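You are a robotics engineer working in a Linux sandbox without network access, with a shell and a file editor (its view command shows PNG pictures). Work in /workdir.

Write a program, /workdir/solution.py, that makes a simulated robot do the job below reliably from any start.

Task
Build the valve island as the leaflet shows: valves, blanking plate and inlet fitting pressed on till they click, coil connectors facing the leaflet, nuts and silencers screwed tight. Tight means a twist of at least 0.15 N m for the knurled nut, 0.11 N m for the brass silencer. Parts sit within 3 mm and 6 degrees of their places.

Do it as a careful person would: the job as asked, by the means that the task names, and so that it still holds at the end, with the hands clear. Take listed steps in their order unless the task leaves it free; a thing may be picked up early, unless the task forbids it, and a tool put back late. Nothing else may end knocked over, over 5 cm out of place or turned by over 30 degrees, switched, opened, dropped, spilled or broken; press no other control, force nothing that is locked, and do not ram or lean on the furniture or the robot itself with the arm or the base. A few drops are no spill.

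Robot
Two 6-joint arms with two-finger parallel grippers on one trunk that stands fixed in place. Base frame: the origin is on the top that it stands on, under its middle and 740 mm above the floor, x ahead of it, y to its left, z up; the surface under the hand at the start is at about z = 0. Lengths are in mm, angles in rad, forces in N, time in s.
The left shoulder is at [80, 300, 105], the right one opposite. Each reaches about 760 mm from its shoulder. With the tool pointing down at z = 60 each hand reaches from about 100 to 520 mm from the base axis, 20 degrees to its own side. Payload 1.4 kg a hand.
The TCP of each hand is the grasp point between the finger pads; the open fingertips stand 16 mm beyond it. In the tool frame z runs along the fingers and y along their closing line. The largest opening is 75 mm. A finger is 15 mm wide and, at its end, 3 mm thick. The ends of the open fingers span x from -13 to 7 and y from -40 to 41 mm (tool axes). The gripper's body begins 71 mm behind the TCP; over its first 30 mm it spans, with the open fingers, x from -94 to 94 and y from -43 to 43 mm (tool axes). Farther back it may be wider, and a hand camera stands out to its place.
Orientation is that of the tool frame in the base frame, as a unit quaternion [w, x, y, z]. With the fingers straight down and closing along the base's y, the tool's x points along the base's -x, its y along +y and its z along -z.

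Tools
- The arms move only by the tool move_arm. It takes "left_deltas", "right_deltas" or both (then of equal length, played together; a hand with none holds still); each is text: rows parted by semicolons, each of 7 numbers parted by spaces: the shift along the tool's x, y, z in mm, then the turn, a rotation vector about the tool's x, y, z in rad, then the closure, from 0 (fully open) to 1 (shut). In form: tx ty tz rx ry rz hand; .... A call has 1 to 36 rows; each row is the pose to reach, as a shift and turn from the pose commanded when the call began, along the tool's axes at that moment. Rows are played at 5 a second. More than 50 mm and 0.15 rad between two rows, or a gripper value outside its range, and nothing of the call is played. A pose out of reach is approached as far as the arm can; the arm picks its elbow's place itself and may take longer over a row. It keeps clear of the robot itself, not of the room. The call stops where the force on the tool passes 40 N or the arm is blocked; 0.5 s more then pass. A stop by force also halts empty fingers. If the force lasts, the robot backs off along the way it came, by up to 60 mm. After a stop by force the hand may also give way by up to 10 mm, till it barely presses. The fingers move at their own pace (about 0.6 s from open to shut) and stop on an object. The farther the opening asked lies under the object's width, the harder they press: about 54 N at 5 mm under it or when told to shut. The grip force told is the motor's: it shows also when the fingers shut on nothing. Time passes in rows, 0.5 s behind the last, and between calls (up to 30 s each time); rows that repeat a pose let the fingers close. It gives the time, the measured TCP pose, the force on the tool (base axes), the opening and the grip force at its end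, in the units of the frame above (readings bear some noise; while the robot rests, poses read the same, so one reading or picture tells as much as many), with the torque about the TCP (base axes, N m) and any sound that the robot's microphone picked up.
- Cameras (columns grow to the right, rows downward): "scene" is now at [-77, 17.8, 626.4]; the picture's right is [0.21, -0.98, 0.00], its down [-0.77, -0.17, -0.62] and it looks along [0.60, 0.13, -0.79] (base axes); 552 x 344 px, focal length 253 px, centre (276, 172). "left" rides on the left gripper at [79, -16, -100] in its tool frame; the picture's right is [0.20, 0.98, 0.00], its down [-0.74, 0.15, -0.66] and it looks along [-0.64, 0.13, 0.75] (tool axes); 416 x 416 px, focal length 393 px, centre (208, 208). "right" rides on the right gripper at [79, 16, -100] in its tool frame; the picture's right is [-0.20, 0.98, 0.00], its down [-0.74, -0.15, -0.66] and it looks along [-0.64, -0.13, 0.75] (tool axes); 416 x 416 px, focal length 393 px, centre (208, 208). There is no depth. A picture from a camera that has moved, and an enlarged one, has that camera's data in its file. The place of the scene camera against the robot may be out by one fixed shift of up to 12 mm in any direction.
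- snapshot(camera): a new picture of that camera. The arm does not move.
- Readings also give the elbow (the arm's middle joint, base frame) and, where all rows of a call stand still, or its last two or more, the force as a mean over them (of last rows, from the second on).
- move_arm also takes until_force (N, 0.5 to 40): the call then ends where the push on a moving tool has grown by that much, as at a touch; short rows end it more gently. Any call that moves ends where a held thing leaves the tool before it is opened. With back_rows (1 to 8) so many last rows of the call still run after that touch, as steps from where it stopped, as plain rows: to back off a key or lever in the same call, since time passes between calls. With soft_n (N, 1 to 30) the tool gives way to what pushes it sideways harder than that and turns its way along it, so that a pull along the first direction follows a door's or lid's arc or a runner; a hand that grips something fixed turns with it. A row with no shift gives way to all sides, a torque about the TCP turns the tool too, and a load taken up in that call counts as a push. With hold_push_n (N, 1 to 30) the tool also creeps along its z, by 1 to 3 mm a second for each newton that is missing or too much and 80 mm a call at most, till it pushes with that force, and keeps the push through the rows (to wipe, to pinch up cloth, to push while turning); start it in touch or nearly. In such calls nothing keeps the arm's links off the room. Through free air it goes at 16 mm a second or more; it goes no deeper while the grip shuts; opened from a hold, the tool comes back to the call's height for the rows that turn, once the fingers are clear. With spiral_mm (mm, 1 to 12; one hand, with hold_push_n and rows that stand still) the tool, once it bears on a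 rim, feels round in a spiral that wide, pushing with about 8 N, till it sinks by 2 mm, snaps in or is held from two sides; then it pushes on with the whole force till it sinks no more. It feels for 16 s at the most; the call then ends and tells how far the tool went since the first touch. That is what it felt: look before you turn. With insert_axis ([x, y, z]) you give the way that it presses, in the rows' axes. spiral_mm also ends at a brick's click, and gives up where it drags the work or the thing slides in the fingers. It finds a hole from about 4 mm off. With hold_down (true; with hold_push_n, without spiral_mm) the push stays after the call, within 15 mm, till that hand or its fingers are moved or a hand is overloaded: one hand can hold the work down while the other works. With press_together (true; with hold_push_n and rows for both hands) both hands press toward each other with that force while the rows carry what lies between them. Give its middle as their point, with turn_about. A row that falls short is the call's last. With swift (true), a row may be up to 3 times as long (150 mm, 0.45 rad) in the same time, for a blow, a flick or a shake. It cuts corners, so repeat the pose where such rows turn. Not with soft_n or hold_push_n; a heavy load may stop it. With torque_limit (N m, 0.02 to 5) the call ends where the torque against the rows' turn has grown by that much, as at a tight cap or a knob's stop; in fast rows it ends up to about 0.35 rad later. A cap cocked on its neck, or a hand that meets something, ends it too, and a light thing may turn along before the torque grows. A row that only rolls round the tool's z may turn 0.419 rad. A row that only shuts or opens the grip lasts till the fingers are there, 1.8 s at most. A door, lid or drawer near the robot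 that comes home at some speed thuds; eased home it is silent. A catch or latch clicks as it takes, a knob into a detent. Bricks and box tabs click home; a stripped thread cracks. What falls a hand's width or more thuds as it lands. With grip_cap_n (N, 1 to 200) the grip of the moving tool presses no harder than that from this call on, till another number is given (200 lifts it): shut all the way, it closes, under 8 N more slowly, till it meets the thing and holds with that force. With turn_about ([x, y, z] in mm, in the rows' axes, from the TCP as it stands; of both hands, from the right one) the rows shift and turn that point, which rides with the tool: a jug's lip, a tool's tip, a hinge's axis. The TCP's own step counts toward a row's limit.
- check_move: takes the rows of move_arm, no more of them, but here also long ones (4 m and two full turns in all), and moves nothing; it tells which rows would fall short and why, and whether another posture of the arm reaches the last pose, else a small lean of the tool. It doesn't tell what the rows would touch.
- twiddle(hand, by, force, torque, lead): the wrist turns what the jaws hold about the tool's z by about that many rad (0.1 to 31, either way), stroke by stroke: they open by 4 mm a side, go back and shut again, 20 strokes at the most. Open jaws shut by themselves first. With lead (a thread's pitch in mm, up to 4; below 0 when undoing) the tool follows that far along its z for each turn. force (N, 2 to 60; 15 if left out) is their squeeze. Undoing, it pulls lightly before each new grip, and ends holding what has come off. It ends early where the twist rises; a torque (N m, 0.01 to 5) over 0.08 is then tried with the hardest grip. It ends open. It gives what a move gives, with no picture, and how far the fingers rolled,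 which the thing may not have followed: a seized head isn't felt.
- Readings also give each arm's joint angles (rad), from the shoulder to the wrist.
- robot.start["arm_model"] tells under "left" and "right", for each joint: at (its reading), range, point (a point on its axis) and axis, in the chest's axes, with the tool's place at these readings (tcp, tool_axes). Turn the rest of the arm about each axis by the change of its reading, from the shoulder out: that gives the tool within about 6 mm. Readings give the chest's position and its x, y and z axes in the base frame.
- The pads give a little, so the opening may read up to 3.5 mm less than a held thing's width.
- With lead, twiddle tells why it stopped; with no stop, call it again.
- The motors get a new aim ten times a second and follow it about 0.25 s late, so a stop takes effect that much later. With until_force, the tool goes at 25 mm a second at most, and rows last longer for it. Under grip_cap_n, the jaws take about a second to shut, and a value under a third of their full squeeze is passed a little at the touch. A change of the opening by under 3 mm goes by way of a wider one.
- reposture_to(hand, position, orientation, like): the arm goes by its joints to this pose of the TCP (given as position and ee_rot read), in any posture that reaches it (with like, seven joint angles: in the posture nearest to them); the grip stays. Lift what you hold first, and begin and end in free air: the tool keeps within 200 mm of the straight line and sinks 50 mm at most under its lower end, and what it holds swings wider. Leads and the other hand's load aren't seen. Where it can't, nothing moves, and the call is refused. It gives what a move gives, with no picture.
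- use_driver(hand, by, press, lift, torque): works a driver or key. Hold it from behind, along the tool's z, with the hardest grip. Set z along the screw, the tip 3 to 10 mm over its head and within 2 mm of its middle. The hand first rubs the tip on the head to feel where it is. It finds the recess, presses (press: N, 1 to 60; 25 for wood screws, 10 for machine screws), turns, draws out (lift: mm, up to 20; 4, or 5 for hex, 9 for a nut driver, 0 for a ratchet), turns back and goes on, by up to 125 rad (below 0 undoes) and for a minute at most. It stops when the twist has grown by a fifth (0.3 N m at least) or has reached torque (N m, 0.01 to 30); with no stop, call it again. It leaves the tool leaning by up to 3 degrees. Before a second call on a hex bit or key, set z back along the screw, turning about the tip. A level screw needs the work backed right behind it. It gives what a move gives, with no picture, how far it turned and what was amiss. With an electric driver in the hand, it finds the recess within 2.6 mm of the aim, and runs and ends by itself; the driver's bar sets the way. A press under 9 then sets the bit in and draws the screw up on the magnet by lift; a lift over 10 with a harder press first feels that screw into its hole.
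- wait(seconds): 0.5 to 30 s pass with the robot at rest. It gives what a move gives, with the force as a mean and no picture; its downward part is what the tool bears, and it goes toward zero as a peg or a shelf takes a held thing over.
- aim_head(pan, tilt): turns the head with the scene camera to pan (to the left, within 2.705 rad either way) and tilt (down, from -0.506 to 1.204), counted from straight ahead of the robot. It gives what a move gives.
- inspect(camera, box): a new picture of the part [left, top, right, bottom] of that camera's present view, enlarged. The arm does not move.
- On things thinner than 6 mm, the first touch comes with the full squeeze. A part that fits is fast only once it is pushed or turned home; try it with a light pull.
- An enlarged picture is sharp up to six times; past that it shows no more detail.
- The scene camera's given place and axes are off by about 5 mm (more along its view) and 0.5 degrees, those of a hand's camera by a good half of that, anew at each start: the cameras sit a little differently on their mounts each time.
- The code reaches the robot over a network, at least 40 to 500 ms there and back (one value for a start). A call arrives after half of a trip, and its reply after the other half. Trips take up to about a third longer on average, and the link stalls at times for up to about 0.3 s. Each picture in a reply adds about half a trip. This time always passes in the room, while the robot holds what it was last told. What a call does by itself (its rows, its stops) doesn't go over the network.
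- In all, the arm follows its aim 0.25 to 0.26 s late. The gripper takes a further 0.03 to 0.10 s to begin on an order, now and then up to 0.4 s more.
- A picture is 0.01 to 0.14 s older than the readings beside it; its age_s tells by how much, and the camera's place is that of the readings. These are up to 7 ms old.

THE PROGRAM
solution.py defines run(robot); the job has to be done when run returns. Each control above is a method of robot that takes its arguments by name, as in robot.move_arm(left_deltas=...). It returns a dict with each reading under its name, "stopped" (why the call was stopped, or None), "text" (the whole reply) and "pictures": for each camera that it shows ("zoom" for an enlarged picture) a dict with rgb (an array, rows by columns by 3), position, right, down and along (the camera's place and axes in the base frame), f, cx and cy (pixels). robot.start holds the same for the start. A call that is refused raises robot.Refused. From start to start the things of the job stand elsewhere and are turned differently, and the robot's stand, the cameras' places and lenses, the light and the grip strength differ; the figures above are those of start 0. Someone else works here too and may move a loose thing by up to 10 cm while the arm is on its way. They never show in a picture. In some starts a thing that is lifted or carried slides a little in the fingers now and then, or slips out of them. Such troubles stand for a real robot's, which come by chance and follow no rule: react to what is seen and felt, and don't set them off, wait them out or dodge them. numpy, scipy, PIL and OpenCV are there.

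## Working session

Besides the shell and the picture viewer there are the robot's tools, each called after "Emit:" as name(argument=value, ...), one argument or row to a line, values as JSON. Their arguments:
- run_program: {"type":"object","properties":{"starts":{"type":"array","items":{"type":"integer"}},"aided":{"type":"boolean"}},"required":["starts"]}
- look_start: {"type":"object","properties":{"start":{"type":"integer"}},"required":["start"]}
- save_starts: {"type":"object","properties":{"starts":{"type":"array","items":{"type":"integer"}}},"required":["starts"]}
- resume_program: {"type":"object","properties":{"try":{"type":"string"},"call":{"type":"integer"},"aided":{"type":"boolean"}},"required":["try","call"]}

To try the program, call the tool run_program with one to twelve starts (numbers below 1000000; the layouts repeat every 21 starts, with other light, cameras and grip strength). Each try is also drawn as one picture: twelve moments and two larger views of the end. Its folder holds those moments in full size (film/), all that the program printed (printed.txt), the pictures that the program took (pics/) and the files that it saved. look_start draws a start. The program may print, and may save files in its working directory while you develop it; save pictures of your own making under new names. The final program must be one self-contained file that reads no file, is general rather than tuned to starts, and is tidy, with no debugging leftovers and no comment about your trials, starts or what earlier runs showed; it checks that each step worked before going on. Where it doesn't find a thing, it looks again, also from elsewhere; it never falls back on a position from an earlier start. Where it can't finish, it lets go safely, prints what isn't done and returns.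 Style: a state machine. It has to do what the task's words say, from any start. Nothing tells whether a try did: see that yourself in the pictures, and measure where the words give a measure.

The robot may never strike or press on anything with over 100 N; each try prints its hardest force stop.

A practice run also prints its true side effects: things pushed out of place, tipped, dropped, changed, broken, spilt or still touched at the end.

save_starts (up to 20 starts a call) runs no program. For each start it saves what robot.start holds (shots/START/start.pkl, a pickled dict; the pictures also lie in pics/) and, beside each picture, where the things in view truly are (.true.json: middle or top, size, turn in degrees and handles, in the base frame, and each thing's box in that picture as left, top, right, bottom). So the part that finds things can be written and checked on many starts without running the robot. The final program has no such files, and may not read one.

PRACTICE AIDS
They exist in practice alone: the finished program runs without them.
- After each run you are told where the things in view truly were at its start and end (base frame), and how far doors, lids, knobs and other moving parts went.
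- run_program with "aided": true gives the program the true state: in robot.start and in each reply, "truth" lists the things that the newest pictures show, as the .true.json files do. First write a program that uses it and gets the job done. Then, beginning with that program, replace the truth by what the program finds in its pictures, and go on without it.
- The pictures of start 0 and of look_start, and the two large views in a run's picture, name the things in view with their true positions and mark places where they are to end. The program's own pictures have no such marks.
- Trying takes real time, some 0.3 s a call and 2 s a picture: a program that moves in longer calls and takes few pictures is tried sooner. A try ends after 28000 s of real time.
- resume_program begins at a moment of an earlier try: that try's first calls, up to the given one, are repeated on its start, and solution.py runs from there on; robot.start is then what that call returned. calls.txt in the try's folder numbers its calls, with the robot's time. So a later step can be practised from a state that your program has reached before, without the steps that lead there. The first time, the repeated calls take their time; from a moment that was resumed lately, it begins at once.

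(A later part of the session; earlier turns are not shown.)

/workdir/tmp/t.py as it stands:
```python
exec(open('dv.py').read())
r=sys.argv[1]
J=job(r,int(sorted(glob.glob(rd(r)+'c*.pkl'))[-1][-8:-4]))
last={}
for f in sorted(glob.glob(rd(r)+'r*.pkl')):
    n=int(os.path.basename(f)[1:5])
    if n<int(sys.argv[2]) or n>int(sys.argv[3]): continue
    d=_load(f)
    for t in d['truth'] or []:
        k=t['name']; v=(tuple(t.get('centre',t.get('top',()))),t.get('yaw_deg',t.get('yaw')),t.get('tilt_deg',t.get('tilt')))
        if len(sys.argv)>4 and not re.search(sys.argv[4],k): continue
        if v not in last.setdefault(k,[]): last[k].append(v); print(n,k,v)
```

Emit:
run_program(
  starts=[142,128,7,193,195,203,190,200,207,194,204,205],
  aided=true,
)

```text
start 142: the program ran to its end; ended at 3426 s after 1808 calls; force stops 0; side effects: none; picture: runs/045_start142/film.png
truly, at the start (base frame, mm): solenoid coil middle [47.0, -126.0, 14.0], turned -80.0 degrees; solenoid coil middle [43.0, 132.0, 14.0], turned 72.0 degrees; solenoid coil middle [149.0, 335.0, 14.0], turned -105.0 degrees; solenoid coil middle [125.0, 4.0, 14.0], turned 126.0 degrees; blue valve middle [547.0, 316.0, 33.0], turned 160.0 degrees; knurled nut middle [299.0, 104.0, 8.0], turned 37.0 degrees; red valve middle [224.0, 456.0, 33.0], turned 78.0 degrees; knurled nut middle [478.0, 248.0, 8.0], turned 122.0 degrees; green valve middle [461.0, 384.0, 33.0], turned -53.0 degrees; knurled nut middle [401.0, 191.0, 8.0], turned 87.0 degrees; yellow valve middle [324.0, 491.0, 33.0], turned 166.0 degrees; knurled nut middle [-17.0, 331.0, 8.0], turned -85.0 degrees; brass silencer middle [505.0, 508.0, 22.0], turned -131.0 degrees; brass silencer middle [274.0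, 190.0, 22.0], turned 4.0 degrees; blue inlet fitting middle [377.0, 270.0, 20.0], turned -19.0 degrees; blanking plate middle [643.0, 531.0, 8.0], turned 125.0 degrees
truly, at the end (base frame, mm): solenoid coil middle [277.0, 256.0, 82.0], turned -135.0 degrees; solenoid coil middle [374.0, 353.0, 82.0], turned -136.0 degrees; solenoid coil middle [246.0, 223.0, 82.0], turned -134.0 degrees; solenoid coil middle [342.0, 321.0, 82.0], turned -137.0 degrees; blue valve middle [357.0, 371.0, 73.0], turned -136.0 degrees; knurled nut middle [370.0, 358.0, 104.0], turned -91.0 degrees; red valve middle [325.0, 339.0, 73.0], turned -136.0 degrees; knurled nut middle [478.0, 248.0, 8.0], turned 122.0 degrees; green valve middle [260.0, 274.0, 73.0], turned -135.0 degrees; knurled nut middle [338.0, 325.0, 104.0], turned -84.0 degrees; yellow valve middle [227.0, 241.0, 73.0], turned -135.0 degrees; knurled nut middle [-17.0, 331.0, 8.0], turned -85.0 degrees; brass silencer middle [159.0, 173.0, 53.0], turned -14.0 degrees; brass silencer middle [392.0, 407.0, 53.0], turned 168.0 degrees; blue inlet fitting middle [192.0, 206.0, 46.0], turned 44.0 degrees; blanking plate middle [292.0, 306.0, 48.0], turned -135.0 degrees

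start 128: the program ran to its end; ended at 2319 s after 1423 calls; force stops 0; side effects: none; picture: runs/045_start128/film.png
truly, at the start (base frame, mm): solenoid coil middle [497.0, -218.0, 14.0], turned 74.0 degrees; solenoid coil middle [454.0, -338.0, 14.0], turned -53.0 degrees; solenoid coil middle [580.0, -369.0, 14.0], turned 90.0 degrees; solenoid coil middle [551.0, -157.0, 14.0], turned -170.0 degrees; blue valve middle [326.0, 214.0, 33.0], turned -71.0 degrees; knurled nut middle [331.0, -62.0, 8.0], turned -52.0 degrees; red valve middle [199.0, -127.0, 33.0], turned 70.0 degrees; knurled nut middle [274.0, -280.0, 8.0], turned 128.0 degrees; green valve middle [249.0, 123.0, 33.0], turned 152.0 degrees; yellow valve middle [175.0, 8.0, 33.0], turned 123.0 degrees; knurled nut middle [556.0, -502.0, 8.0], turned 42.0 degrees; brass silencer middle [208.0, -209.0, 22.0], turned -41.0 degrees; brass silencer middle [391.0, -81.0, 22.0], turned -156.0 degrees; blue inlet fitting middle [496.0, -71.0, 20.0], turned 44.0 degrees; blanking plate middle [179.0, 193.0, 8.0], turned 130.0 degrees; leaflet middle [601.0, 73.0, 133.0], turned -42.0 degrees
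truly, at the end (base frame, mm): solenoid coil middle [381.0, -148.0, 83.0], turned -46.0 degrees; solenoid coil middle [412.0, -179.0, 82.0], turned -44.0 degrees; blue valve middle [265.0, -67.0, 73.0], turned -45.0 degrees; red valve middle [298.0, -100.0, 73.0], turned -46.0 degrees; green valve middle [363.0, -165.0, 74.0], turned -46.0 degrees; knurled nut middle [377.0, -152.0, 105.0], turned 53.0 degrees; yellow valve middle [395.0, -197.0, 73.0], turned -45.0 degrees; knurled nut middle [409.0, -183.0, 104.0], turned 106.0 degrees; brass silencer middle [230.0, -32.0, 53.0], turned -25.0 degrees; brass silencer middle [463.0, -265.0, 53.0], turned 144.0 degrees; blue inlet fitting middle [430.0, -232.0, 46.0], turned -105.0 degrees; blanking plate middle [330.0, -132.0, 48.0], turned -45.0 degrees
The valve island is built.

start 7: the program ran to its end; ended at 2149 s after 1332 calls; force stops 0; side effects: none; picture: runs/045_start7/film.png
truly, at the start (base frame, mm): solenoid coil middle [318.0, -108.0, 14.0], turned 29.0 degrees; solenoid coil middle [152.0, -40.0, 14.0], turned -36.0 degrees; solenoid coil middle [238.0, 131.0, 14.0], turned -19.0 degrees; solenoid coil middle [403.0, 42.0, 14.0], turned 168.0 degrees; blue valve middle [496.0, 367.0, 33.0], turned 50.0 degrees; knurled nut middle [246.0, 225.0, 8.0], turned 4.0 degrees; red valve middle [362.0, 277.0, 33.0], turned 86.0 degrees; knurled nut middle [205.0, -163.0, 8.0], turned -70.0 degrees; green valve middle [695.0, 479.0, 33.0], turned -116.0 degrees; knurled nut middle [391.0, -39.0, 8.0], turned -70.0 degrees; yellow valve middle [651.0, 408.0, 33.0], turned 141.0 degrees; knurled nut middle [50.0, 79.0, 8.0], turned -4.0 degrees; brass silencer middle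 [630.0, 194.0, 22.0], turned 122.0 degrees; brass silencer middle [443.0, 148.0, 22.0], turned 47.0 degrees; blue inlet fitting middle [288.0, 354.0, 20.0], turned 30.0 degrees; blanking plate middle [500.0, 187.0, 8.0], turned -52.0 degrees
truly, at the end (base frame, mm): solenoid coil middle [315.0, 82.0, 82.0], turned -135.0 degrees; solenoid coil middle [413.0, 180.0, 82.0], turned -136.0 degrees; solenoid coil middle [446.0, 212.0, 82.0], turned -136.0 degrees; solenoid coil middle [348.0, 115.0, 82.0], turned -136.0 degrees; blue valve middle [428.0, 230.0, 73.0], turned -136.0 degrees; knurled nut middle [441.0, 216.0, 104.0], turned -3.0 degrees; red valve middle [395.0, 197.0, 73.0], turned -136.0 degrees; knurled nut middle [311.0, 86.0, 104.0], turned 12.0 degrees; green valve middle [331.0, 133.0, 73.0], turned -136.0 degrees; knurled nut middle [344.0, 119.0, 104.0], turned -85.0 degrees; yellow valve middle [298.0, 100.0, 73.0], turned -136.0 degrees; knurled nut middle [408.0, 184.0, 104.0], turned 148.0 degrees; brass silencer middle [230.0, 32.0, 53.0], turned -178.0 degrees; brass silencer middle [463.0, 265.0, 53.0], turned -148.0 degrees; blue inlet fitting middle [263.0, 65.0, 46.0], turned -15.0 degrees; blanking plate middle [363.0, 165.0, 48.0], turned -135.0 degrees
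The valve island is built.

start 193: the program ran to its end; ended at 1941 s after 1179 calls; force stops 0; side effects: none; picture: runs/045_start193/film.png
truly, at the start (base frame, mm): solenoid coil middle [529.0, -198.0, 14.0], turned 4.0 degrees; solenoid coil middle [598.0, -396.0, 14.0], turned -82.0 degrees; solenoid coil middle [668.0, -344.0, 14.0], turned 86.0 degrees; solenoid coil middle [492.0, -386.0, 14.0], turned -127.0 degrees; blue valve middle [389.0, -86.0, 33.0], turned 30.0 degrees; knurled nut middle [592.0, -182.0, 8.0], turned -18.0 degrees; red valve middle [114.0, 66.0, 33.0], turned -110.0 degrees; knurled nut middle [675.0, -197.0, 8.0], turned 112.0 degrees; green valve middle [254.0, 38.0, 33.0], turned -88.0 degrees; yellow valve middle [185.0, -246.0, 33.0], turned 168.0 degrees; knurled nut middle [463.0, -156.0, 8.0], turned 38.0 degrees; brass silencer middle [501.0, -129.0, 22.0], turned 9.0 degrees; brass silencer middle [436.0, -322.0, 22.0], turned 83.0 degrees; blue inlet fitting middle [418.0, 40.0, 20.0], turned 163.0 degrees; blanking plate middle [168.0, -18.0, 8.0], turned 175.0 degrees; leaflet middle [581.0, 64.0, 133.0], turned -47.0 degrees
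truly, at the end (base frame, mm): solenoid coil middle [351.0, -118.0, 82.0], turned -46.0 degrees; solenoid coil middle [449.0, -214.0, 82.0], turned -44.0 degrees; solenoid coil middle [416.0, -183.0, 82.0], turned -44.0 degrees; solenoid coil middle [318.0, -85.0, 82.0], turned -45.0 degrees; blue valve middle [301.0, -103.0, 73.0], turned -46.0 degrees; knurled nut middle [347.0, -122.0, 104.0], turned 75.0 degrees; red valve middle [333.0, -135.0, 73.0], turned -46.0 degrees; knurled nut middle [412.0, -187.0, 104.0], turned 136.0 degrees; green valve middle [398.0, -200.0, 73.0], turned -45.0 degrees; knurled nut middle [445.0, -219.0, 104.0], turned 155.0 degrees; yellow valve middle [431.0, -232.0, 74.0], turned -46.0 degrees; knurled nut middle [314.0, -89.0, 104.0], turned 102.0 degrees; brass silencer middle [499.0, -301.0, 53.0], turned 5.0 degrees; brass silencer middle [265.0, -67.0, 53.0], turned -53.0 degrees; blue inlet fitting middle [465.0, -267.0, 46.0], turned 0.0 degrees; blanking plate middle [366.0, -168.0, 48.0], turned -45.0 degrees
The valve island is built.

start 195: the program ran to its end; ended at 2138 s after 1477 calls; force stops 0; side effects: none; picture: runs/045_start195/film.png
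truly, at the start (base frame, mm): solenoid coil middle [69.0, -83.0, 14.0], turned 122.0 degrees; solenoid coil middle [142.0, 270.0, 14.0], turned 179.0 degrees; solenoid coil middle [378.0, 174.0, 14.0], turned -83.0 degrees; solenoid coil middle [111.0, 23.0, 14.0], turned -155.0 degrees; blue valve middle [312.0, 624.0, 33.0], turned 37.0 degrees; knurled nut middle [484.0, -42.0, 8.0], turned 42.0 degrees; red valve middle [53.0, 493.0, 33.0], turned -28.0 degrees; knurled nut middle [339.0, 372.0, 8.0], turned -49.0 degrees; green valve middle [217.0, 684.0, 33.0], turned -125.0 degrees; knurled nut middle [415.0, -29.0, 8.0], turned 21.0 degrees; yellow valve middle [319.0, 756.0, 33.0], turned -56.0 degrees; knurled nut middle [199.0, 262.0, 8.0], turned -92.0 degrees; brass silencer middle [447.0, 476.0, 22.0], turned -124.0 degrees; brass silencer middle [441.0, 285.0, 22.0], turned 176.0 degrees; blue inlet fitting middle [196.0, 183.0, 9.0], turned 140.0 degrees; blanking plate middle [416.0, 717.0, 8.0], turned 136.0 degrees
truly, at the end (base frame, mm): solenoid coil middle [315.0, 230.0, 83.0], turned -92.0 degrees; solenoid coil middle [314.0, 368.0, 82.0], turned -92.0 degrees; solenoid coil middle [315.0, 276.0, 82.0], turned -92.0 degrees; blue valve middle [290.0, 415.0, 73.0], turned -90.0 degrees; knurled nut middle [309.0, 230.0, 104.0], turned 101.0 degrees; red valve middle [290.0, 369.0, 73.0], turned -91.0 degrees; green valve middle [290.0, 277.0, 73.0], turned -91.0 degrees; knurled nut middle [309.0, 276.0, 104.0], turned 101.0 degrees; yellow valve middle [290.0, 231.0, 73.0], turned -91.0 degrees; brass silencer middle [290.0, 135.0, 53.0], turned -95.0 degrees; blue inlet fitting middle [290.0, 182.0, 46.0], turned -30.0 degrees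; blanking plate middle [290.0, 323.0, 48.0], turned -90.0 degrees
The valve island is built.

start 203: the program ran to its end; ended at 3148 s after 1787 calls; force stops 0; side effects: none; picture: runs/045_start203/film.png
truly, at the start (base frame, mm): solenoid coil middle [102.0, 121.0, 14.0], turned 149.0 degrees; solenoid coil middle [181.0, 257.0, 14.0], turned 87.0 degrees; solenoid coil middle [259.0, 78.0, 14.0], turned -53.0 degrees; solenoid coil middle [165.0, 32.0, 14.0], turned -101.0 degrees; knurled nut middle [230.0, 362.0, 8.0], turned -171.0 degrees; red valve middle [663.0, 429.0, 33.0], turned 153.0 degrees; knurled nut middle [255.0, -97.0, 8.0], turned 95.0 degrees; green valve middle [686.0, 281.0, 33.0], turned 18.0 degrees; knurled nut middle [296.0, 377.0, 8.0], turned 163.0 degrees; knurled nut middle [307.0, 174.0, 8.0], turned 54.0 degrees; brass silencer middle [335.0, 357.0, 9.0], turned 43.0 degrees; brass silencer middle [331.0, 50.0, 22.0], turned 124.0 degrees; blue inlet fitting middle [425.0, 180.0, 20.0], turned 30.0 degrees; blanking plate middle [760.0, 584.0, 8.0], turned 17.0 degrees; leaflet middle [543.0, 33.0, 133.0], turned -144.0 degrees
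truly, at the end (base frame, mm): solenoid coil middle [446.0, 353.0, 82.0], turned -135.0 degrees; solenoid coil middle [348.0, 256.0, 82.0], turned -137.0 degrees; solenoid coil middle [315.0, 223.0, 82.0], turned -137.0 degrees; solenoid coil middle [412.0, 321.0, 82.0], turned -136.0 degrees; blue valve middle [428.0, 371.0, 73.0], turned -136.0 degrees; knurled nut middle [441.0, 358.0, 104.0], turned 153.0 degrees; red valve middle [395.0, 339.0, 73.0], turned -136.0 degrees; knurled nut middle [311.0, 227.0, 104.0], turned -106.0 degrees; green valve middle [330.0, 274.0, 73.0], turned -136.0 degrees; knurled nut middle [408.0, 325.0, 104.0], turned 163.0 degrees; yellow valve middle [298.0, 241.0, 73.0], turned -136.0 degrees; knurled nut middle [344.0, 260.0, 104.0], turned 146.0 degrees; brass silencer middle [463.0, 407.0, 53.0], turned -46.0 degrees; brass silencer middle [230.0, 173.0, 53.0], turned -75.0 degrees; blue inlet fitting middle [263.0, 206.0, 46.0], turned 149.0 degrees; blanking plate middle [363.0, 306.0, 48.0], turned -135.0 degrees
The valve island is built.

start 190: the program ran to its end; ended at 2370 s after 1439 calls; force stops 0; side effects: none; picture: runs/045_start190/film.png
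truly, at the start (base frame, mm): solenoid coil middle [289.0, 282.0, 14.0], turned 140.0 degrees; solenoid coil middle [245.0, 185.0, 14.0], turned 115.0 degrees; solenoid coil middle [176.0, 118.0, 14.0], turned 34.0 degrees; solenoid coil middle [263.0, -56.0, 14.0], turned 88.0 degrees; blue valve middle [681.0, 254.0, 33.0], turned -92.0 degrees; knurled nut middle [175.0, -89.0, 8.0], turned 68.0 degrees; red valve middle [738.0, 484.0, 33.0], turned -38.0 degrees; knurled nut middle [366.0, 266.0, 8.0], turned 86.0 degrees; green valve middle [524.0, 361.0, 33.0], turned 147.0 degrees; knurled nut middle [245.0, -172.0, 8.0], turned 66.0 degrees; yellow valve middle [617.0, 196.0, 33.0], turned 46.0 degrees; brass silencer middle [429.0, 352.0, 22.0], turned 9.0 degrees; brass silencer middle [522.0, 197.0, 22.0], turned 56.0 degrees; blue inlet fitting middle [332.0, -81.0, 20.0], turned -78.0 degrees; blanking plate middle [563.0, 289.0, 8.0], turned 140.0 degrees; leaflet middle [579.0, -77.0, 133.0], turned -132.0 degrees
truly, at the end (base frame, mm): solenoid coil middle [446.0, 212.0, 82.0], turned -133.0 degrees; solenoid coil middle [348.0, 115.0, 82.0], turned -136.0 degrees; solenoid coil middle [412.0, 179.0, 82.0], turned -136.0 degrees; solenoid coil middle [315.0, 82.0, 82.0], turned -136.0 degrees; blue valve middle [428.0, 230.0, 73.0], turned -135.0 degrees; knurled nut middle [311.0, 86.0, 104.0], turned 174.0 degrees; red valve middle [395.0, 197.0, 73.0], turned -136.0 degrees; knurled nut middle [408.0, 184.0, 104.0], turned 141.0 degrees; green valve middle [331.0, 133.0, 73.0], turned -135.0 degrees; knurled nut middle [344.0, 119.0, 104.0], turned -168.0 degrees; yellow valve middle [298.0, 100.0, 73.0], turned -136.0 degrees; knurled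 nut middle [441.0, 216.0, 104.0], turned -33.0 degrees; brass silencer middle [463.0, 265.0, 53.0], turned -156.0 degrees; brass silencer middle [230.0, 32.0, 53.0], turned 91.0 degrees; blue inlet fitting middle [263.0, 65.0, 46.0], turned 42.0 degrees; blanking plate middle [363.0, 165.0, 48.0], turned -135.0 degrees
The valve island is built.

start 200: the program ran to its end; ended at 1636 s after 818 calls; force stops 0; side effects: none; picture: runs/045_start200/film.png
truly, at the start (base frame, mm): solenoid coil middle [338.0, 95.0, 14.0], turned 17.0 degrees; solenoid coil middle [155.0, 30.0, 14.0], turned -82.0 degrees; solenoid coil middle [107.0, -98.0, 14.0], turned 6.0 degrees; solenoid coil middle [408.0, -61.0, 14.0], turned 119.0 degrees; blue valve middle [352.0, 374.0, 33.0], turned -96.0 degrees; knurled nut middle [548.0, 292.0, 8.0], turned 18.0 degrees; red valve middle [809.0, 417.0, 33.0], turned -173.0 degrees; knurled nut middle [174.0, 303.0, 8.0], turned 81.0 degrees; green valve middle [687.0, 653.0, 33.0], turned -52.0 degrees; knurled nut middle [84.0, 108.0, 8.0], turned -33.0 degrees; yellow valve middle [683.0, 391.0, 33.0], turned 118.0 degrees; knurled nut middle [159.0, -40.0, 8.0], turned -125.0 degrees; brass silencer middle [573.0, 474.0, 22.0], turned 108.0 degrees; brass silencer middle [420.0, 152.0, 9.0], turned -64.0 degrees; blue inlet fitting middle [252.0, 265.0, 20.0], turned -173.0 degrees; blanking plate middle [522.0, 410.0, 8.0], turned 56.0 degrees
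truly, at the end (base frame, mm): solenoid coil middle [107.0, -98.0, 14.0], turned 6.0 degrees; red valve middle [845.0, 422.0, 13.0], turned -99.0 degrees; leaflet middle [656.0, 90.0, 133.0], turned -131.0 degrees

start 207: the program ran to its end; ended at 3386 s after 1786 calls; force stops 0; side effects: none; picture: runs/045_start207/film.png
truly, at the start (base frame, mm): solenoid coil middle [471.0, -186.0, 14.0], turned 12.0 degrees; solenoid coil middle [580.0, -181.0, 14.0], turned -111.0 degrees; solenoid coil middle [772.0, -301.0, 14.0], turned -112.0 degrees; solenoid coil middle [701.0, -156.0, 14.0], turned 8.0 degrees; blue valve middle [327.0, 110.0, 33.0], turned 172.0 degrees; knurled nut middle [397.0, -75.0, 8.0], turned 43.0 degrees; red valve middle [233.0, -271.0, 33.0], turned 55.0 degrees; knurled nut middle [318.0, -266.0, 8.0], turned -70.0 degrees; green valve middle [185.0, -104.0, 33.0], turned 69.0 degrees; yellow valve middle [211.0, 37.0, 33.0], turned 31.0 degrees; knurled nut middle [329.0, -59.0, 8.0], turned -154.0 degrees; brass silencer middle [467.0, -110.0, 22.0], turned 48.0 degrees; brass silencer middle [574.0, -317.0, 22.0], turned -132.0 degrees; blue inlet fitting middle [415.0, 42.0, 20.0], turned -177.0 degrees; blanking plate middle [66.0, 155.0, 8.0], turned -156.0 degrees; leaflet middle [563.0, 89.0, 133.0], turned -46.0 degrees
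truly, at the end (base frame, mm): solenoid coil middle [318.0, -86.0, 82.0], turned -45.0 degrees; solenoid coil middle [449.0, -216.0, 82.0], turned -46.0 degrees; solenoid coil middle [416.0, -183.0, 82.0], turned -45.0 degrees; solenoid coil middle [351.0, -117.0, 82.0], turned -46.0 degrees; blue valve middle [301.0, -103.0, 73.0], turned -46.0 degrees; knurled nut middle [412.0, -187.0, 104.0], turned 150.0 degrees; red valve middle [333.0, -135.0, 73.0], turned -46.0 degrees; knurled nut middle [314.0, -89.0, 104.0], turned -93.0 degrees; green valve middle [398.0, -200.0, 73.0], turned -46.0 degrees; knurled nut middle [445.0, -219.0, 104.0], turned 53.0 degrees; yellow valve middle [431.0, -233.0, 74.0], turned -46.0 degrees; knurled nut middle [347.0, -122.0, 104.0], turned -177.0 degrees; brass silencer middle [265.0, -67.0, 53.0], turned -133.0 degrees; brass silencer middle [499.0, -301.0, 53.0], turned -87.0 degrees; blue inlet fitting middle [465.0, -267.0, 46.0], turned 154.0 degrees; blanking plate middle [366.0, -168.0, 48.0], turned -45.0 degrees
The valve island is built.

start 194: the program ran to its end; ended at 2286 s after 1571 calls; force stops 0; side effects: none; picture: runs/045_start194/film.png
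truly, at the start (base frame, mm): solenoid coil middle [726.0, -427.0, 14.0], turned 108.0 degrees; solenoid coil middle [784.0, -383.0, 14.0], turned 77.0 degrees; solenoid coil middle [416.0, -126.0, 14.0], turned 58.0 degrees; blue valve middle [333.0, 43.0, 33.0], turned 20.0 degrees; knurled nut middle [346.0, -46.0, 8.0], turned -172.0 degrees; red valve middle [314.0, -340.0, 33.0], turned 70.0 degrees; knurled nut middle [691.0, -339.0, 8.0], turned 100.0 degrees; green valve middle [394.0, 178.0, 33.0], turned -72.0 degrees; knurled nut middle [584.0, -120.0, 8.0], turned 24.0 degrees; yellow valve middle [226.0, -121.0, 33.0], turned -52.0 degrees; knurled nut middle [485.0, -196.0, 8.0], turned -99.0 degrees; brass silencer middle [258.0, -258.0, 22.0], turned -91.0 degrees; brass silencer middle [419.0, -390.0, 22.0], turned 53.0 degrees; blue inlet fitting middle [400.0, -313.0, 20.0], turned 174.0 degrees; blanking plate middle [132.0, 114.0, 8.0], turned -15.0 degrees; leaflet middle [683.0, -17.0, 133.0], turned -46.0 degrees
truly, at the end (base frame, mm): solenoid coil middle [451.0, -218.0, 82.0], turned -45.0 degrees; solenoid coil middle [483.0, -250.0, 82.0], turned -44.0 degrees; solenoid coil middle [354.0, -121.0, 82.0], turned -45.0 degrees; solenoid coil middle [386.0, -153.0, 82.0], turned -45.0 degrees; blue valve middle [336.0, -138.0, 73.0], turned -46.0 degrees; knurled nut middle [350.0, -125.0, 104.0], turned 175.0 degrees; red valve middle [368.0, -170.0, 73.0], turned -46.0 degrees; knurled nut middle [479.0, -254.0, 104.0], turned 165.0 degrees; green valve middle [434.0, -235.0, 73.0], turned -46.0 degrees; knurled nut middle [447.0, -222.0, 104.0], turned 60.0 degrees; yellow valve middle [466.0, -268.0, 73.0], turned -46.0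 degrees; knurled nut middle [382.0, -157.0, 104.0], turned -65.0 degrees; brass silencer middle [301.0, -103.0, 53.0], turned 29.0 degrees; brass silencer middle [534.0, -336.0, 53.0], turned -162.0 degrees; blue inlet fitting middle [501.0, -303.0, 46.0], turned -41.0 degrees; blanking plate middle [401.0, -203.0, 48.0], turned -45.0 degrees
The valve island is built.

start 204: the program ran to its end; ended at 1864 s after 1270 calls; force stops 0; side effects: none; picture: runs/045_start204/film.png
truly, at the start (base frame, mm): solenoid coil middle [316.0, -424.0, 14.0], turned -25.0 degrees; solenoid coil middle [254.0, -360.0, 14.0], turned -44.0 degrees; blue valve middle [277.0, 191.0, 33.0], turned 7.0 degrees; knurled nut middle [562.0, -321.0, 8.0], turned 116.0 degrees; red valve middle [296.0, 80.0, 33.0], turned 131.0 degrees; knurled nut middle [357.0, -358.0, 8.0], turned 137.0 degrees; green valve middle [161.0, -278.0, 33.0], turned -172.0 degrees; knurled nut middle [601.0, -255.0, 8.0], turned 54.0 degrees; yellow valve middle [201.0, 108.0, 33.0], turned -115.0 degrees; knurled nut middle [494.0, -174.0, 8.0], turned -148.0 degrees; brass silencer middle [366.0, 23.0, 22.0], turned -68.0 degrees; brass silencer middle [252.0, -254.0, 22.0], turned -143.0 degrees; blue inlet fitting middle [338.0, -94.0, 20.0], turned 138.0 degrees; blanking plate middle [129.0, -87.0, 8.0], turned -125.0 degrees; leaflet middle [556.0, 67.0, 133.0], turned -48.0 degrees
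truly, at the end (base frame, mm): solenoid coil middle [315.0, -153.0, 82.0], turned -45.0 degrees; solenoid coil middle [381.0, -218.0, 82.0], turned -46.0 degrees; solenoid coil middle [413.0, -250.0, 82.0], turned -46.0 degrees; solenoid coil middle [283.0, -121.0, 82.0], turned -47.0 degrees; blue valve middle [265.0, -138.0, 73.0], turned -46.0 degrees; knurled nut middle [376.0, -222.0, 104.0], turned 177.0 degrees; red valve middle [298.0, -170.0, 73.0], turned -46.0 degrees; knurled nut middle [279.0, -125.0, 104.0], turned 17.0 degrees; green valve middle [363.0, -235.0, 73.0], turned -46.0 degrees; knurled nut middle [409.0, -254.0, 104.0], turned 106.0 degrees; yellow valve middle [395.0, -268.0, 73.0], turned -45.0 degrees; knurled nut middle [311.0, -157.0, 104.0], turned -163.0 degrees; brass silencer middle [463.0, -336.0, 53.0], turned 96.0 degrees; brass silencer middle [230.0, -103.0, 53.0], turned -24.0 degrees; blue inlet fitting middle [430.0, -303.0, 46.0], turned -163.0 degrees; blanking plate middle [330.0, -203.0, 48.0], turned -45.0 degrees
The valve island is built.

start 205: the program ran to its end; ended at 2213 s after 1404 calls; force stops 0; side effects: none; picture: runs/045_start205/film.png
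truly, at the start (base frame, mm): solenoid coil middle [47.0, -126.0, 14.0], turned -80.0 degrees; solenoid coil middle [43.0, 132.0, 14.0], turned 72.0 degrees; solenoid coil middle [149.0, 335.0, 14.0], turned -105.0 degrees; solenoid coil middle [125.0, 4.0, 14.0], turned 126.0 degrees; blue valve middle [547.0, 316.0, 33.0], turned 160.0 degrees; knurled nut middle [299.0, 104.0, 8.0], turned 37.0 degrees; red valve middle [224.0, 456.0, 33.0], turned 78.0 degrees; knurled nut middle [478.0, 248.0, 8.0], turned 122.0 degrees; green valve middle [461.0, 384.0, 33.0], turned -53.0 degrees; knurled nut middle [401.0, 191.0, 8.0], turned 87.0 degrees; yellow valve middle [324.0, 491.0, 33.0], turned 166.0 degrees; knurled nut middle [-17.0, 331.0, 8.0], turned -85.0 degrees; brass silencer middle [505.0, 508.0, 22.0], turned -131.0 degrees; brass silencer middle [274.0, 190.0, 22.0], turned 4.0 degrees; blue inlet fitting middle [377.0, 270.0, 20.0], turned -19.0 degrees; blanking plate middle [643.0, 531.0, 8.0], turned 125.0 degrees
truly, at the end (base frame, mm): solenoid coil middle [276.0, 255.0, 82.0], turned -135.0 degrees; solenoid coil middle [375.0, 353.0, 82.0], turned -134.0 degrees; solenoid coil middle [244.0, 223.0, 82.0], turned -136.0 degrees; solenoid coil middle [342.0, 320.0, 82.0], turned -136.0 degrees; blue valve middle [357.0, 371.0, 73.0], turned -136.0 degrees; knurled nut middle [338.0, 325.0, 104.0], turned -149.0 degrees; red valve middle [325.0, 339.0, 73.0], turned -136.0 degrees; knurled nut middle [240.0, 227.0, 104.0], turned 83.0 degrees; green valve middle [259.0, 273.0, 73.0], turned -136.0 degrees; knurled nut middle [272.0, 259.0, 104.0], turned -158.0 degrees; yellow valve middle [227.0, 241.0, 73.0], turned -136.0 degrees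; knurled nut middle [370.0, 358.0, 104.0], turned 118.0 degrees; brass silencer middle [392.0, 407.0, 53.0], turned 143.0 degrees; blue inlet fitting middle [192.0, 206.0, 46.0], turned 99.0 degrees; blanking plate middle [292.0, 306.0, 48.0], turned -135.0 degrees; leaflet middle [502.0, 39.0, 133.0], turned -128.0 degrees
The valve island is built.
```

```bash
cd /workdir; ./trs 045; for d in runs/045_*; do echo -n "${d#runs/045_} $(grep -o 'heard:.*' $d/log.txt | grep -o snap | wc -l)-$(grep -o 'heard:.*' $d/log.txt | grep -o pop | wc -l); "; done; echo; ./py tmp/t.py 045_start200 0 900 red
```

```text
== runs/045_start128 == 1421 t2310 FINISH nut on the coil on the yellow valve | c
768:the coil has slipped out; 
== runs/045_start142 == 1808 t3425 CHOOSE nut on the coil on the red valve | cpu 
236:the silencer is not held as it should be; 253:the silencer does not go in; 407:the fingers did not close on the silencer; 434:the fingers did not close on the silencer; 477:the fingers did not close on the silencer; 507:the fingers did not close on the silencer; 1255:no coil is to be found; 1508:the coil lies another way round; 
== runs/045_start190 == 1437 t2363 FINISH nut on the coil on the yellow valve | c
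362:the plate has slipped out; 1168:the nut has slipped out; 
== runs/045_start193 == 1177 t1933 FINISH nut on the coil on the yellow valve | c

== runs/045_start194 == 1569 t2280 FINISH nut on the coil on the yellow valve | c
1068:the nut is not where it was; 
== runs/045_start195 == 1475 t2133 FINISH nut on the coil on the yellow valve | c

== runs/045_start200 == 818 t1635 RECOVER red valve | cpu 244 MB 230
587:the red can't be got at; 620:the red can't be got at; 638:the red can't be got at; 656:the red can't be got at; 674:the red can't be got at; 692:the red can't be got at; 710:the red can't be got at; 728:the red can't be got at; 746:the red can't be got at; 764:the red can't be got at; 782:the red can't be got at; 800:the red can't be got at; 818:the red can't be got at; 
== runs/045_start203 == 1785 t3141 FINISH nut on the coil on the yellow valve | c
270:the silencer has slipped out; 316:the fingers did not close on the silencer; 368:the fingers did not close on the silencer; 585:the blue has slipped out; 737:the green has slipped out; 763:the green has slipped out; 1053:the coil has slipped out; 1063:the coil lies another way round; 1170:the coil has slipped out; 1211:the coil lies another way round; 
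== runs/045_start204 == 1268 t1856 FINISH nut on the coil on the yellow valve | c
664:the coil has slipped out; 
== runs/045_start205 == 1402 t2208 FINISH nut on the coil on the yellow valve | c
885:the left arm fell short; 
== runs/045_start207 == 1784 t3377 FINISH nut on the coil on the yellow valve | c
752:the blue has slipped out; 1344:the fingers did not close on the nut; 1394:the nut is not where it was; 1414:the nut is not where it was; 1434:the nut is not where it was; 1454:the nut is not where it was; 1474:the nut is not where it was; 1494:the nut is not where it was; 
== runs/045_start7 == 1330 t2142 FINISH nut on the coil on the yellow valve | c

start128 14-8; start142 16-11; start190 12-6; start193 13-7; start194 12-6; start195 10-4; start200 5-0; start203 15-9; start204 10-4; start205 12-6; start207 15-9; start7 15-9; 
57 red valve ((809.0, 417.0, 33.0), -173.0, 0)
107 red valve ((850.0, 422.0, 13.0), -137.0, 90)
120 red valve ((845.0, 422.0, 13.0), -99.0, 90)
```

```bash
cd /workdir && ./lf 045_start200 40 135 '^settled\|^island\|^sight\|^finger' | cut -c1-420; ./raw 045_start200 92 110 | cut -c1-200
```

```text
== 49 t52 CALIBRATE ;errors [0.2 -0.1 -0.1 2.8 -1.8 -0.4] [-1.0 -1.6 0.4] [-0.2 -0.2 0.0 0.1 0.4]
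 63 t72 SEARCH 
 63 t72 PEER 
 63 t72 CHOOSE ;hemmed in green [678.5 648.9 33.1]
 63 t72 EXAMINE silencer;examine green ((0.76 [17.9 17.0 -0.1 0 0 -0.1]))
 66 t84 CHOOSE silencer;hemmed in green [696.4 665.9 33.0]
 66 t84 PUSH silencer;locate 0.57 [-9.7 -10.0 3.6 -1.0 0 -2.5];push green 64.00 [27.7 70.7 43.6 -0.7 13.6 96.5] [-200.0 1.3 0.0] True;touch [-2.8 1.2 -3.3];pushed along [-197.4 -3.4 -4.7]
 81 t123 CHOOSE silencer;hemmed in red [812.1 414.6 33.2]
 81 t123 EXAMINE silencer;examine red ((0.81 [7.8 11.2 0.0 0.1 -0.1 1.2]))
 85 t131 CHOOSE silencer;hemmed in red [819.8 425.7 33.2]
 85 t131 EXAMINE silencer;examine yellow ((0.58 [-2.2 -1.4 0.4 0.1 0 -0.7]))
 88 t136 CHOOSE silencer;hemmed in red [819.8 425.7 33.2]
 88 t136 FETCH silencer;fetch left yellow tilt -50.14 width 8.70 26.70 7.19 False;locate 0.67 [-4.0 -2.5 3.2 0.5 -0.4 -0.4];locate 0.70 [0.5 1.4 0.3 -0.1 0.4 0.2];load 0.79 [1.0 1.0 -0.7 -0.7 0.4 0.1] 7.80
 102 t157 PUSH silencer;locate 0.65 [7.8 2.3 6.0 0.5 -0.5 -0.7];push red 68.00 [9.2 65.4 47.1 -2.8 -12.2 -110.1] [-55.2 -9.2 0.0] True;touch [-2.0 -2.2 -4.8];pushed along [-69.0 -13.1 -44.1]
 115 t190 SET_DOWN silencer;load 0.75 [0.2 -1.2 0.2 2.3 0.3 1.0] 7.80;set down [-0.2 1.2 8.7 0.1 -0.4 -0.2]
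 124 t208 EXAMINE silencer;examine yellow ((0.55 [4.1 2.2 0.3 0.1 -0.1 0.7]))
 127 t215 CHOOSE silencer
 127 t215 EXAMINE silencer;examine silencer ((0.62 [1.4 0.3 -0.2 0.1 0.0 2.9]))
 130 t220 CHOOSE silencer
 130 t220 FETCH silencer;fetch left silencer tilt 0.07 width 16 21.00 2.50 False;locate 0.58 [-1.4 -1.1 1.7 0.2 0.2 -0.8];load 0.75 [-0.4 0.3 0 -0.2 1.3 0.3] 15.40;
#92 5 t 146.7 F (-0.4 -0.3 -0.2) M (0.0 0.03 -0.02) w 26.9 0.1 (663.3 388.9 99.4)
locate 0.67 [-4.0 -2.5 3.2 0.5 -0.4 -0.4]
#94 4 t 148.5 F (-0.7 0.2 -0.6) M (0.01 -0.01 0.0) w 26.9 0.0 (658.1 382.9 92.3)
#95 4 t 150.0 F (0.0 -0.1 0.7) M (-0.01 0.01 0.04) w 26.9 0.0 (658.4 383.1 87.1)
#96 2 t 151.1 F (1.6 -0.2 0.0) M (0.0 0.02 -0.01) w 26.9 0.0 (658.6 383.9 83.2)
locate 0.7 [0.5 1.4 0.3 -0.1 0.4 0.2]
#98 5 t 153.1 F (0.0 0.0 0.0) M (0.03 0.0 -0.01) w 26.9 0.1 (661.0 384.7 77.3)
#99 2 t 154.2 F (-0.6 0.5 -0.5) M (0.05 -0.01 0.04) w 26.9 0.0 (660.4 384.6 71.9)
at grip [0.1 -0.3 0.9 -0.0 0.3 -0.0]
#100 1 t 155.3 F (-0.7 0.2 -0.3) M (0.0 -0.03 -0.03) w 7.8 58.1 (660.6 384.5 72.1)
#101 6 t 157.2 F (1.7 0.3 -0.7) M (-0.01 0.0 -0.02) w 7.8 58.1 (661.6 384.0 87.5)
load 0.79 [1.0 1.0 -0.7 -0.7 0.4 0.1] 7.8
== 102 t157 PUSH silencer | cpu 34 MB 221
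#104 36 t 165.9 F (2.4 0.3 -1.5) M (0.01 -0.01 -0.01) w 7.8 58.1 (587.6 344.3 155.5)
#105 29 t 172.4 F (-1.0 -0.3 -1.7) M (0.04 0.09 0.02) w 7.8 57.8 (766.3 396.6 119.3)
#106 5 t 174.1 F (-2.8 -0.7 -1.0) M (0.01 0.08 0.02) w 7.8 58.6 (771.1 403.5 117.9)
locate 0.65 [7.8 2.3 6.0 0.5 -0.5 -0.7]
push red 68.0 [9.2 65.4 47.1 -2.8 -12.2 -110.1] [-55.2 -9.2 0.0] True
#108 6 t 176.5 F (-0.9 -0.3 -0.2) M (-0.01 0.07 0.05) w 7.8 58.0 (781.2 412.9 115.6)
#109 2 t 177.6 F (0.7 -0.2 -1.5) M (-0.02 0.04 0.01) w 7.8 58.1 (781.8 414.0 117.4)
#110 2 t 178.7 F (1.3 0.7 -0.3) M (-0.01 0.09 0.01) w 7.8 58.0 (782.0 413.5 114.8)
```

```bash
cd /workdir && for d in runs/04[0-5]_*; do [ -f $d/log.txt ] && awk -v d=${d#runs/} '/^==/{n=$2} /^push /{printf "\n%s %s %s", d, n, $0} /^touch|^pushed along/{printf " | %s", $0}' $d/log.txt; done | cut -c1-200
```

```text
040_start100 132 push nut 48.00 [135.1 13.8 137.4 73.2 4.0 64.0] [-89.4 35.1 0.0] True | touch [9.5 -11.5 7.5]
040_start100 150 push nut 48.00 [137.9 12.9 137.6 74.0 2.6 65.3] [-78.0 55.9 0.0] True | touch [9.2 -10.3 3.1]
040_start100 163 push nut 48.00 [137.9 12.9 137.5 74.0 2.6 65.3] [-78.1 55.9 0.0] True | touch [10.0 -10.8 2.2]
040_start100 176 push nut 40.00 [135.7 4.9 139.2 72.2 3.2 63.2] [-89.8 34.0 0.0] True | touch [10.6 -11.6 -1.6] | pushed along [-77.6 25.4 -3.2]
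040_start111 142 push coil 40.00 [74.5 56.6 49.4 39.6 -14.6 47.9] [-9.1 -63.3 0.0] True | touch [2.6 -3.5 -3.4] | pushed along [-6.3 -66.0 -5.7]
040_start63 60 push green 16.00 [-2.3 53.3 43.9 68.3 0.6 8.3] [-28.1 -38.9 0.0] True | touch [-1.9 -0.2 -2.0] | pushed along [-35.6 -37.5 -12.6]
040_start63 97 push plate 48.00 [21.9 63.1 41.7 28.6 -3.9 106.3] [-178.2 -90.8 0.0] True | touch [-2.7 -1.3 0.6] | pushed along [-177.9 -90.1 3.0]
040_start63 128 push plate 16.00 [36.7 59.7 40.6 65.4 2.1 -91.5] [-2.2 -56.0 0.0] False | touch [0.4 0.3 1.7] | pushed along [1.1 -52.8 5.3]
040_start63 145 push plate 12.00 [33.5 58.8 41.2 69.5 1.3 -92.2] [-1.9 -23.9 0.0] False | touch [-0.6 0.2 -2.1] | pushed along [-2.4 -21.5 0.1]
040_start63 165 push plate 8.00 [33.0 56.8 44.0 72.7 -1.4 -107.0] [6.9 -39.4 0.0] False
040_start66 211 push silencer 40.00 [9.9 66.0 39.8 33.7 1.4 -85.6] [-111.4 -11.9 0.0] False | touch [0.1 -0.8 1.1] | pushed along [-106.2 -13.9 4.7]
040_start71 52 push plate 32.00 [27.3 66.4 33.9 46.4 3.2 -93.1] [-165.4 60.3 0.0] True | touch [-3.1 0.2 0.1] | pushed along [-165.8 56.7 0.0]
040_start71 224 push silencer 0.00 [57.2 42.8 66.2 68.2 -2.0 62.1] [-23.5 -109.5 0.0] True | touch [-0.2 -1.8 -2.8] | pushed along [-23.2 -112.6 -7.2]
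040_start71 832 push green 20.00 [68.9 54.8 47.9 54.6 -2.2 101.8] [10.1 -21.7 0.0] True | touch [-0.3 -2.1 -1.6] | pushed along [7.5 -20.8 -2.6]
040_start86 141 push coil 8.00 [18.1 35.4 81.0 59.6 -0.1 -37.9] [79.9 -53.3 0.0] False | touch [-0.4 0.3 0.4] | pushed along [80.8 -51.9 5.0]
040_start88 58 push coil 32.00 [1.0 65.9 33.8 43.6 3.3 -99.5] [-71.8 4.8 0.0] True | touch [-2.4 -1.0 -1.8] | pushed along [-76.5 1.9 -7.3]
042_start131 58 push coil 56.00 [-10.6 66.7 42.3 17.7 -11.8 -77.6] [-149.6 26.9 0.0] True | touch [-1.3 1.7 -2.7] | pushed along [-150.3 27.3 -5.4]
042_start131 82 push coil 64.00 [-4.8 71.8 38.2 8.4 -11.7 -75.2] [-154.8 -126.7 0.0] True | touch [-1.6 1.7 -4.2] | pushed along [-161.6 -118.6 -25.9]
042_start131 845 push coil 68.00 [-5.1 73.0 39.9 1.5 16.1 77.3] [-156.4 -124.6 0.0] True | touch [-1.9 -2.2 -1.8] | pushed along [-155.6 -120.8 -4.3]
042_start132 169 push coil 40.00 [74.3 55.1 53.4 36.8 -14.4 47.5] [-8.1 -55.4 0.0] True | touch [1.9 -2.9 -1.7] | pushed along [-9.8 -62.9 -16.9]
042_start132 799 push coil 72.00 [74.8 37.9 111.4 -36.7 -22.8 57.7] [19.3 -14.2 0.0] True | touch [2.0 -2.9 -3.9] | pushed along [14.5 -13.2 -5.5]
042_start132 813 push coil 36.00 [75.0 47.3 68.2 33.6 -12.8 67.1] [3.8 -31.8 0.0] True | touch [0.2 -2.9 -0.9] | pushed along [1.8 -31.4 -2.0]
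042_start137 56 push green 60.00 [27.7 75.3 30.9 11.8 13.2 97.2] [-200.0 1.6 0.0] True | touch [-1.3 0.6 -1.7] | pushed along [-198.1 -2.5 -1.5]
042_start137 91 push red 72.00 [10.6 71.6 38.5 -4.4 -11.1 -73.8] [-162.3 116.8 0.0] True | touch [-2.1 0.7 -0.4] | pushed along [-159.8 106.7 -0.2]
042_start138 78 push yellow 76.00 [15.0 66.5 54.3 -10.2 11.1 91.1] [-178.9 89.4 0.0] True | touch [8.7 5.4 -14.7] | pushed along [-192.1 81.7 -55.5]
042_start138 336 push yellow 72.00 [18.1 65.7 54.6 -5.6 -15.2 -111.5] [-166.1 -111.4 0.0] True | touch [4.1 -0.8 3.8] | pushed along [-180.4 -113.3 -35.9]
042_start138 742 push yellow 68.00 [19.8 64.6 55.8 -2.0 -12.2 -96.2] [-190.7 -60.3 0.0] True | touch [-0.6 0.0 2.2] | pushed along [-190.2 -63.3 -2.6]
042_start140 73 push plate 64.00 [20.6 68.2 38.9 10.2 -13.9 -79.7] [-185.4 -75.1 0.0] False | touch [-0.0 0.5 -2.5] | pushed along [-186.7 -73.4 -5.5]
042_start140 123 push plate 52.00 [22.6 62.9 40.5 25.9 -10.7 -101.4] [-185.3 -75.4 0.0] True | touch [-1.5 -1.3 -1.1] | pushed along [-185.9 -77.2 -6.6]
042_start142 132 push nut 40.00 [137.0 5.5 139.2 71.9 2.8 64.4] [-90.0 33.4 0.0] True | touch [8.9 -9.9 -1.9] | pushed along [-87.2 36.1 -2.6]
042_start144 222 push coil 48.00 [9.5 66.3 38.5 24.9 -3.7 70.9] [-106.5 -96.9 0.0] True | touch [-1.2 -2.8 -0.9] | pushed along [-107.4 -93.5 -3.6]
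042_start144 268 push coil 60.00 [0.6 73.9 31.5 13.3 12.5 81.1] [-153.5 -86.1 0.0] True | touch [-2.1 -0.9 -2.5] | pushed along [-154.1 -81.9 -5.1]
042_start145 69 push coil 60.00 [9.3 68.3 45.9 8.1 -4.0 90.6] [-149.0 -133.5 0.0] True | touch [-2.2 -2.4 -0.9] | pushed along [-150.4 -132.0 -3.7]
042_start145 86 push nut 60.00 [0.1 70.2 41.5 10.5 -4.0 70.5] [-134.8 -147.7 0.0] True | touch [-2.8 -0.6 -2.7] | pushed along [-132.7 -141.6 -2.3]
044_start138 63 push silencer 52.00 [12.6 54.2 64.4 15.9 3.0 -89.4] [-135.2 15.0 0.0] True | touch [-3.9 -0.5 -0.6] | pushed along [-143.4 12.2 -19.6]
044_start138 96 push yellow 76.00 [18.8 62.3 59.5 -10.8 14.7 91.9] [-151.7 -50.9 0.0] True | touch [4.4 3.1 -0.8] | pushed along [-152.9 -50.9 -6.4]
044_start142 136 push nut 48.00 [137.1 14.3 137.3 72.9 3.7 65.0] [-90.2 32.9 0.0] True | touch [10.0 -10.3 5.2] | pushed along [-88.0 36.2 3.7]
044_start145 95 push coil 60.00 [8.9 66.5 49.2 6.6 -4.3 90.3] [-148.9 -133.5 0.0] True | touch [-1.8 -1.3 -1.0] | pushed along [-149.5 -131.6 -3.7]
044_start145 129 push nut 52.00 [-1.3 56.7 56.5 17.2 -4.8 89.4] [-168.7 -107.4 0.0] True | touch [-2.9 1.3 -1.4] | pushed along [-171.6 -104.0 -7.6]
044_start147 52 push green 32.00 [-10.9 26.5 95.2 29.4 -11.2 76.7] [-8.1 -22.6 0.0] True | touch [-2.5 -0.9 -5.7] | pushed along [-13.2 -17.2 -15.3]
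044_start147 134 push yellow 56.00 [2.3 65.0 46.1 15.5 -14.0 -94.9] [-173.2 82.8 0.0] True | touch [-3.7 -0.6 -1.2] | pushed along [-172.5 78.4 -3.3]
044_start147 172 push plate 52.00 [21.5 58.6 53.8 17.1 -4.8 106.0] [-177.0 -93.2 0.0] True | touch [-2.5 0.0 -0.3] | pushed along [-175.8 -92.6 -0.1]
044_start147 204 push plate 16.00 [26.7 55.7 47.3 62.5 -0.8 108.7] [-1.3 -40.0 0.0] True | touch [-1.7 -0.4 -3.3] | pushed along [-5.0 -37.3 -8.0]
044_start147 220 push plate 4.00 [23.6 52.8 51.1 73.5 -0.7 -102.3] [-4.6 23.6 0.0] False | touch [-0.4 0.5 -1.3] | pushed along [-4.7 24.0 2.1]
044_start147 238 push plate 12.00 [24.3 55.5 45.9 68.0 -0.7 93.5] [4.5 -23.6 0.0] True | touch [-1.7 0.9 -5.2] | pushed along [1.2 -20.9 -10.7]
044_start150 84 push nut 44.00 [-11.1 57.5 48.8 29.1 -3.4 104.3] [-158.8 -19.5 0.0] True | touch [-3.1 0.8 -0.3] | pushed along [-163.0 -18.8 -11.3]
044_start155 50 push plate 32.00 [26.9 62.0 43.1 41.4 3.8 -107.4] [-156.5 61.1 0.0] True | touch [-2.3 -0.9 -0.5] | pushed along [-151.8 57.3 1.4]
044_start155 79 push blue 56.00 [1.5 62.8 49.6 10.8 13.1 72.6] [-124.9 112.4 0.0] True | touch [-2.8 -2.5 -6.1] | pushed along [-133.3 103.2 -25.7]
044_start155 118 push yellow 64.00 [0.8 65.6 43.7 5.2 -2.1 98.0] [-143.4 -13.3 0.0] True | touch [-2.2 1.5 -0.0] | pushed along [-142.0 -14.1 -2.0]
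044_start181 818 push coil 40.00 [-2.2 60.6 46.6 28.4 -0.1 -86.7] [-112.7 41.2 0.0] True | touch [-3.2 -1.0 0.8] | pushed along [-113.4 39.1 -0.1]
045_start142 1413 push coil 24.00 [23.2 -4.2 139.1 66.9 -2.1 -44.9] [-20.2 134.5 0.0] True | touch [-10.4 -5.5 1.0] | pushed along [-17.8 130.5 1.1]
045_start190 120 push red 56.00 [14.2 66.3 46.7 9.5 -13.6 -114.7] [-200.0 -1.8 0.0] True | touch [-1.9 -4.0 -2.7] | pushed along [-198.9 -3.1 -4.3]
045_start193 60 push coil 36.00 [1.1 58.8 49.6 31.0 3.7 -99.3] [-63.9 4.0 0.0] True | touch [-3.3 0.5 -2.3] | pushed along [-61.8 3.2 -3.9]
045_start194 85 push coil 60.00 [-15.4 65.5 48.0 8.1 -3.4 68.9] [-141.4 27.3 0.0] True | touch [-2.5 -0.2 -2.7] | pushed along [-141.6 28.7 -5.4]
045_start194 108 push coil 64.00 [-3.7 70.6 44.2 3.2 -10.5 -74.2] [-118.9 -160.8 0.0] True | touch [-3.0 2.5 -4.6] | pushed along [-113.1 -136.6 -11.4]
045_start194 842 push coil 68.00 [-5.2 70.6 44.7 -1.2 16.6 77.8] [-159.0 -121.3 0.0] True | touch [-2.8 -1.8 -2.5] | pushed along [-160.1 -118.3 -4.6]
045_start195 119 push coil 44.00 [74.0 51.5 61.4 28.5 -16.1 48.5] [-17.2 -126.8 0.0] True | touch [-0.0 -1.6 -2.4] | pushed along [-15.4 -126.1 -4.5]
045_start200 66 push green 64.00 [27.7 70.7 43.6 -0.7 13.6 96.5] [-200.0 1.3 0.0] True | touch [-2.8 1.2 -3.3] | pushed along [-197.4 -3.4 -4.7]
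045_start200 102 push red 68.00 [9.2 65.4 47.1 -2.8 -12.2 -110.1] [-55.2 -9.2 0.0] True | touch [-2.0 -2.2 -4.8] | pushed along [-69.0 -13.1 -44.1]
045_start203 135 push plate 68.00 [20.5 63.9 52.0 -3.0 -14.8 -78.9] [-185.0 -76.0 0.0] True | touch [-1.0 0.1 -2.6] | pushed along [-195.0 -76.1 -24.2]
045_start203 168 push plate 48.00 [18.2 62.6 51.6 18.0 -3.1 84.2] [-125.0 -53.6 0.0] True | touch [-3.6 0.4 -1.3] | pushed along [-124.0 -52.1 -2.7]
045_start203 298 push silencer 16.00 [-32.5 22.1 102.1 40.5 -2.1 -82.5] [-14.7 19.0 0.0] True | touch [-2.4 1.4 -0.3] | pushed along [-13.4 17.9 -1.8]
045_start205 127 push nut 48.00 [134.7 13.1 137.3 73.9 2.3 65.5] [-81.0 34.5 0.0] True | touch [8.3 -10.2 2.2] | pushed along [-80.4 38.9 0.1]
045_start205 903 push coil 24.00 [19.6 -5.4 138.6 68.0 -5.1 -38.8] [29.3 99.8 0.0] True | touch [-9.4 -4.3 1.4] | pushed along [30.9 96.2 2.1]
045_start207 164 push coil 52.00 [9.3 61.6 50.9 13.0 -3.5 71.2] [-100.6 -91.5 0.0] True | touch [-2.3 -3.0 -0.8] | pushed along [-100.9 -88.0 -2.8]
045_start207 210 push coil 64.00 [0.8 69.9 43.2 1.3 13.6 80.3] [-153.4 -86.3 0.0] True | touch [-1.9 -0.4 -3.1] | pushed along [-153.9 -81.7 -6.4]
045_start7 68 push coil 8.00 [69.3 47.6 53.7 66.7 2.1 -28.5] [-25.9 18.8 0.0] True | touch [-1.8 -0.5 1.9] | pushed along [-22.4 16.9 2.1]
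```

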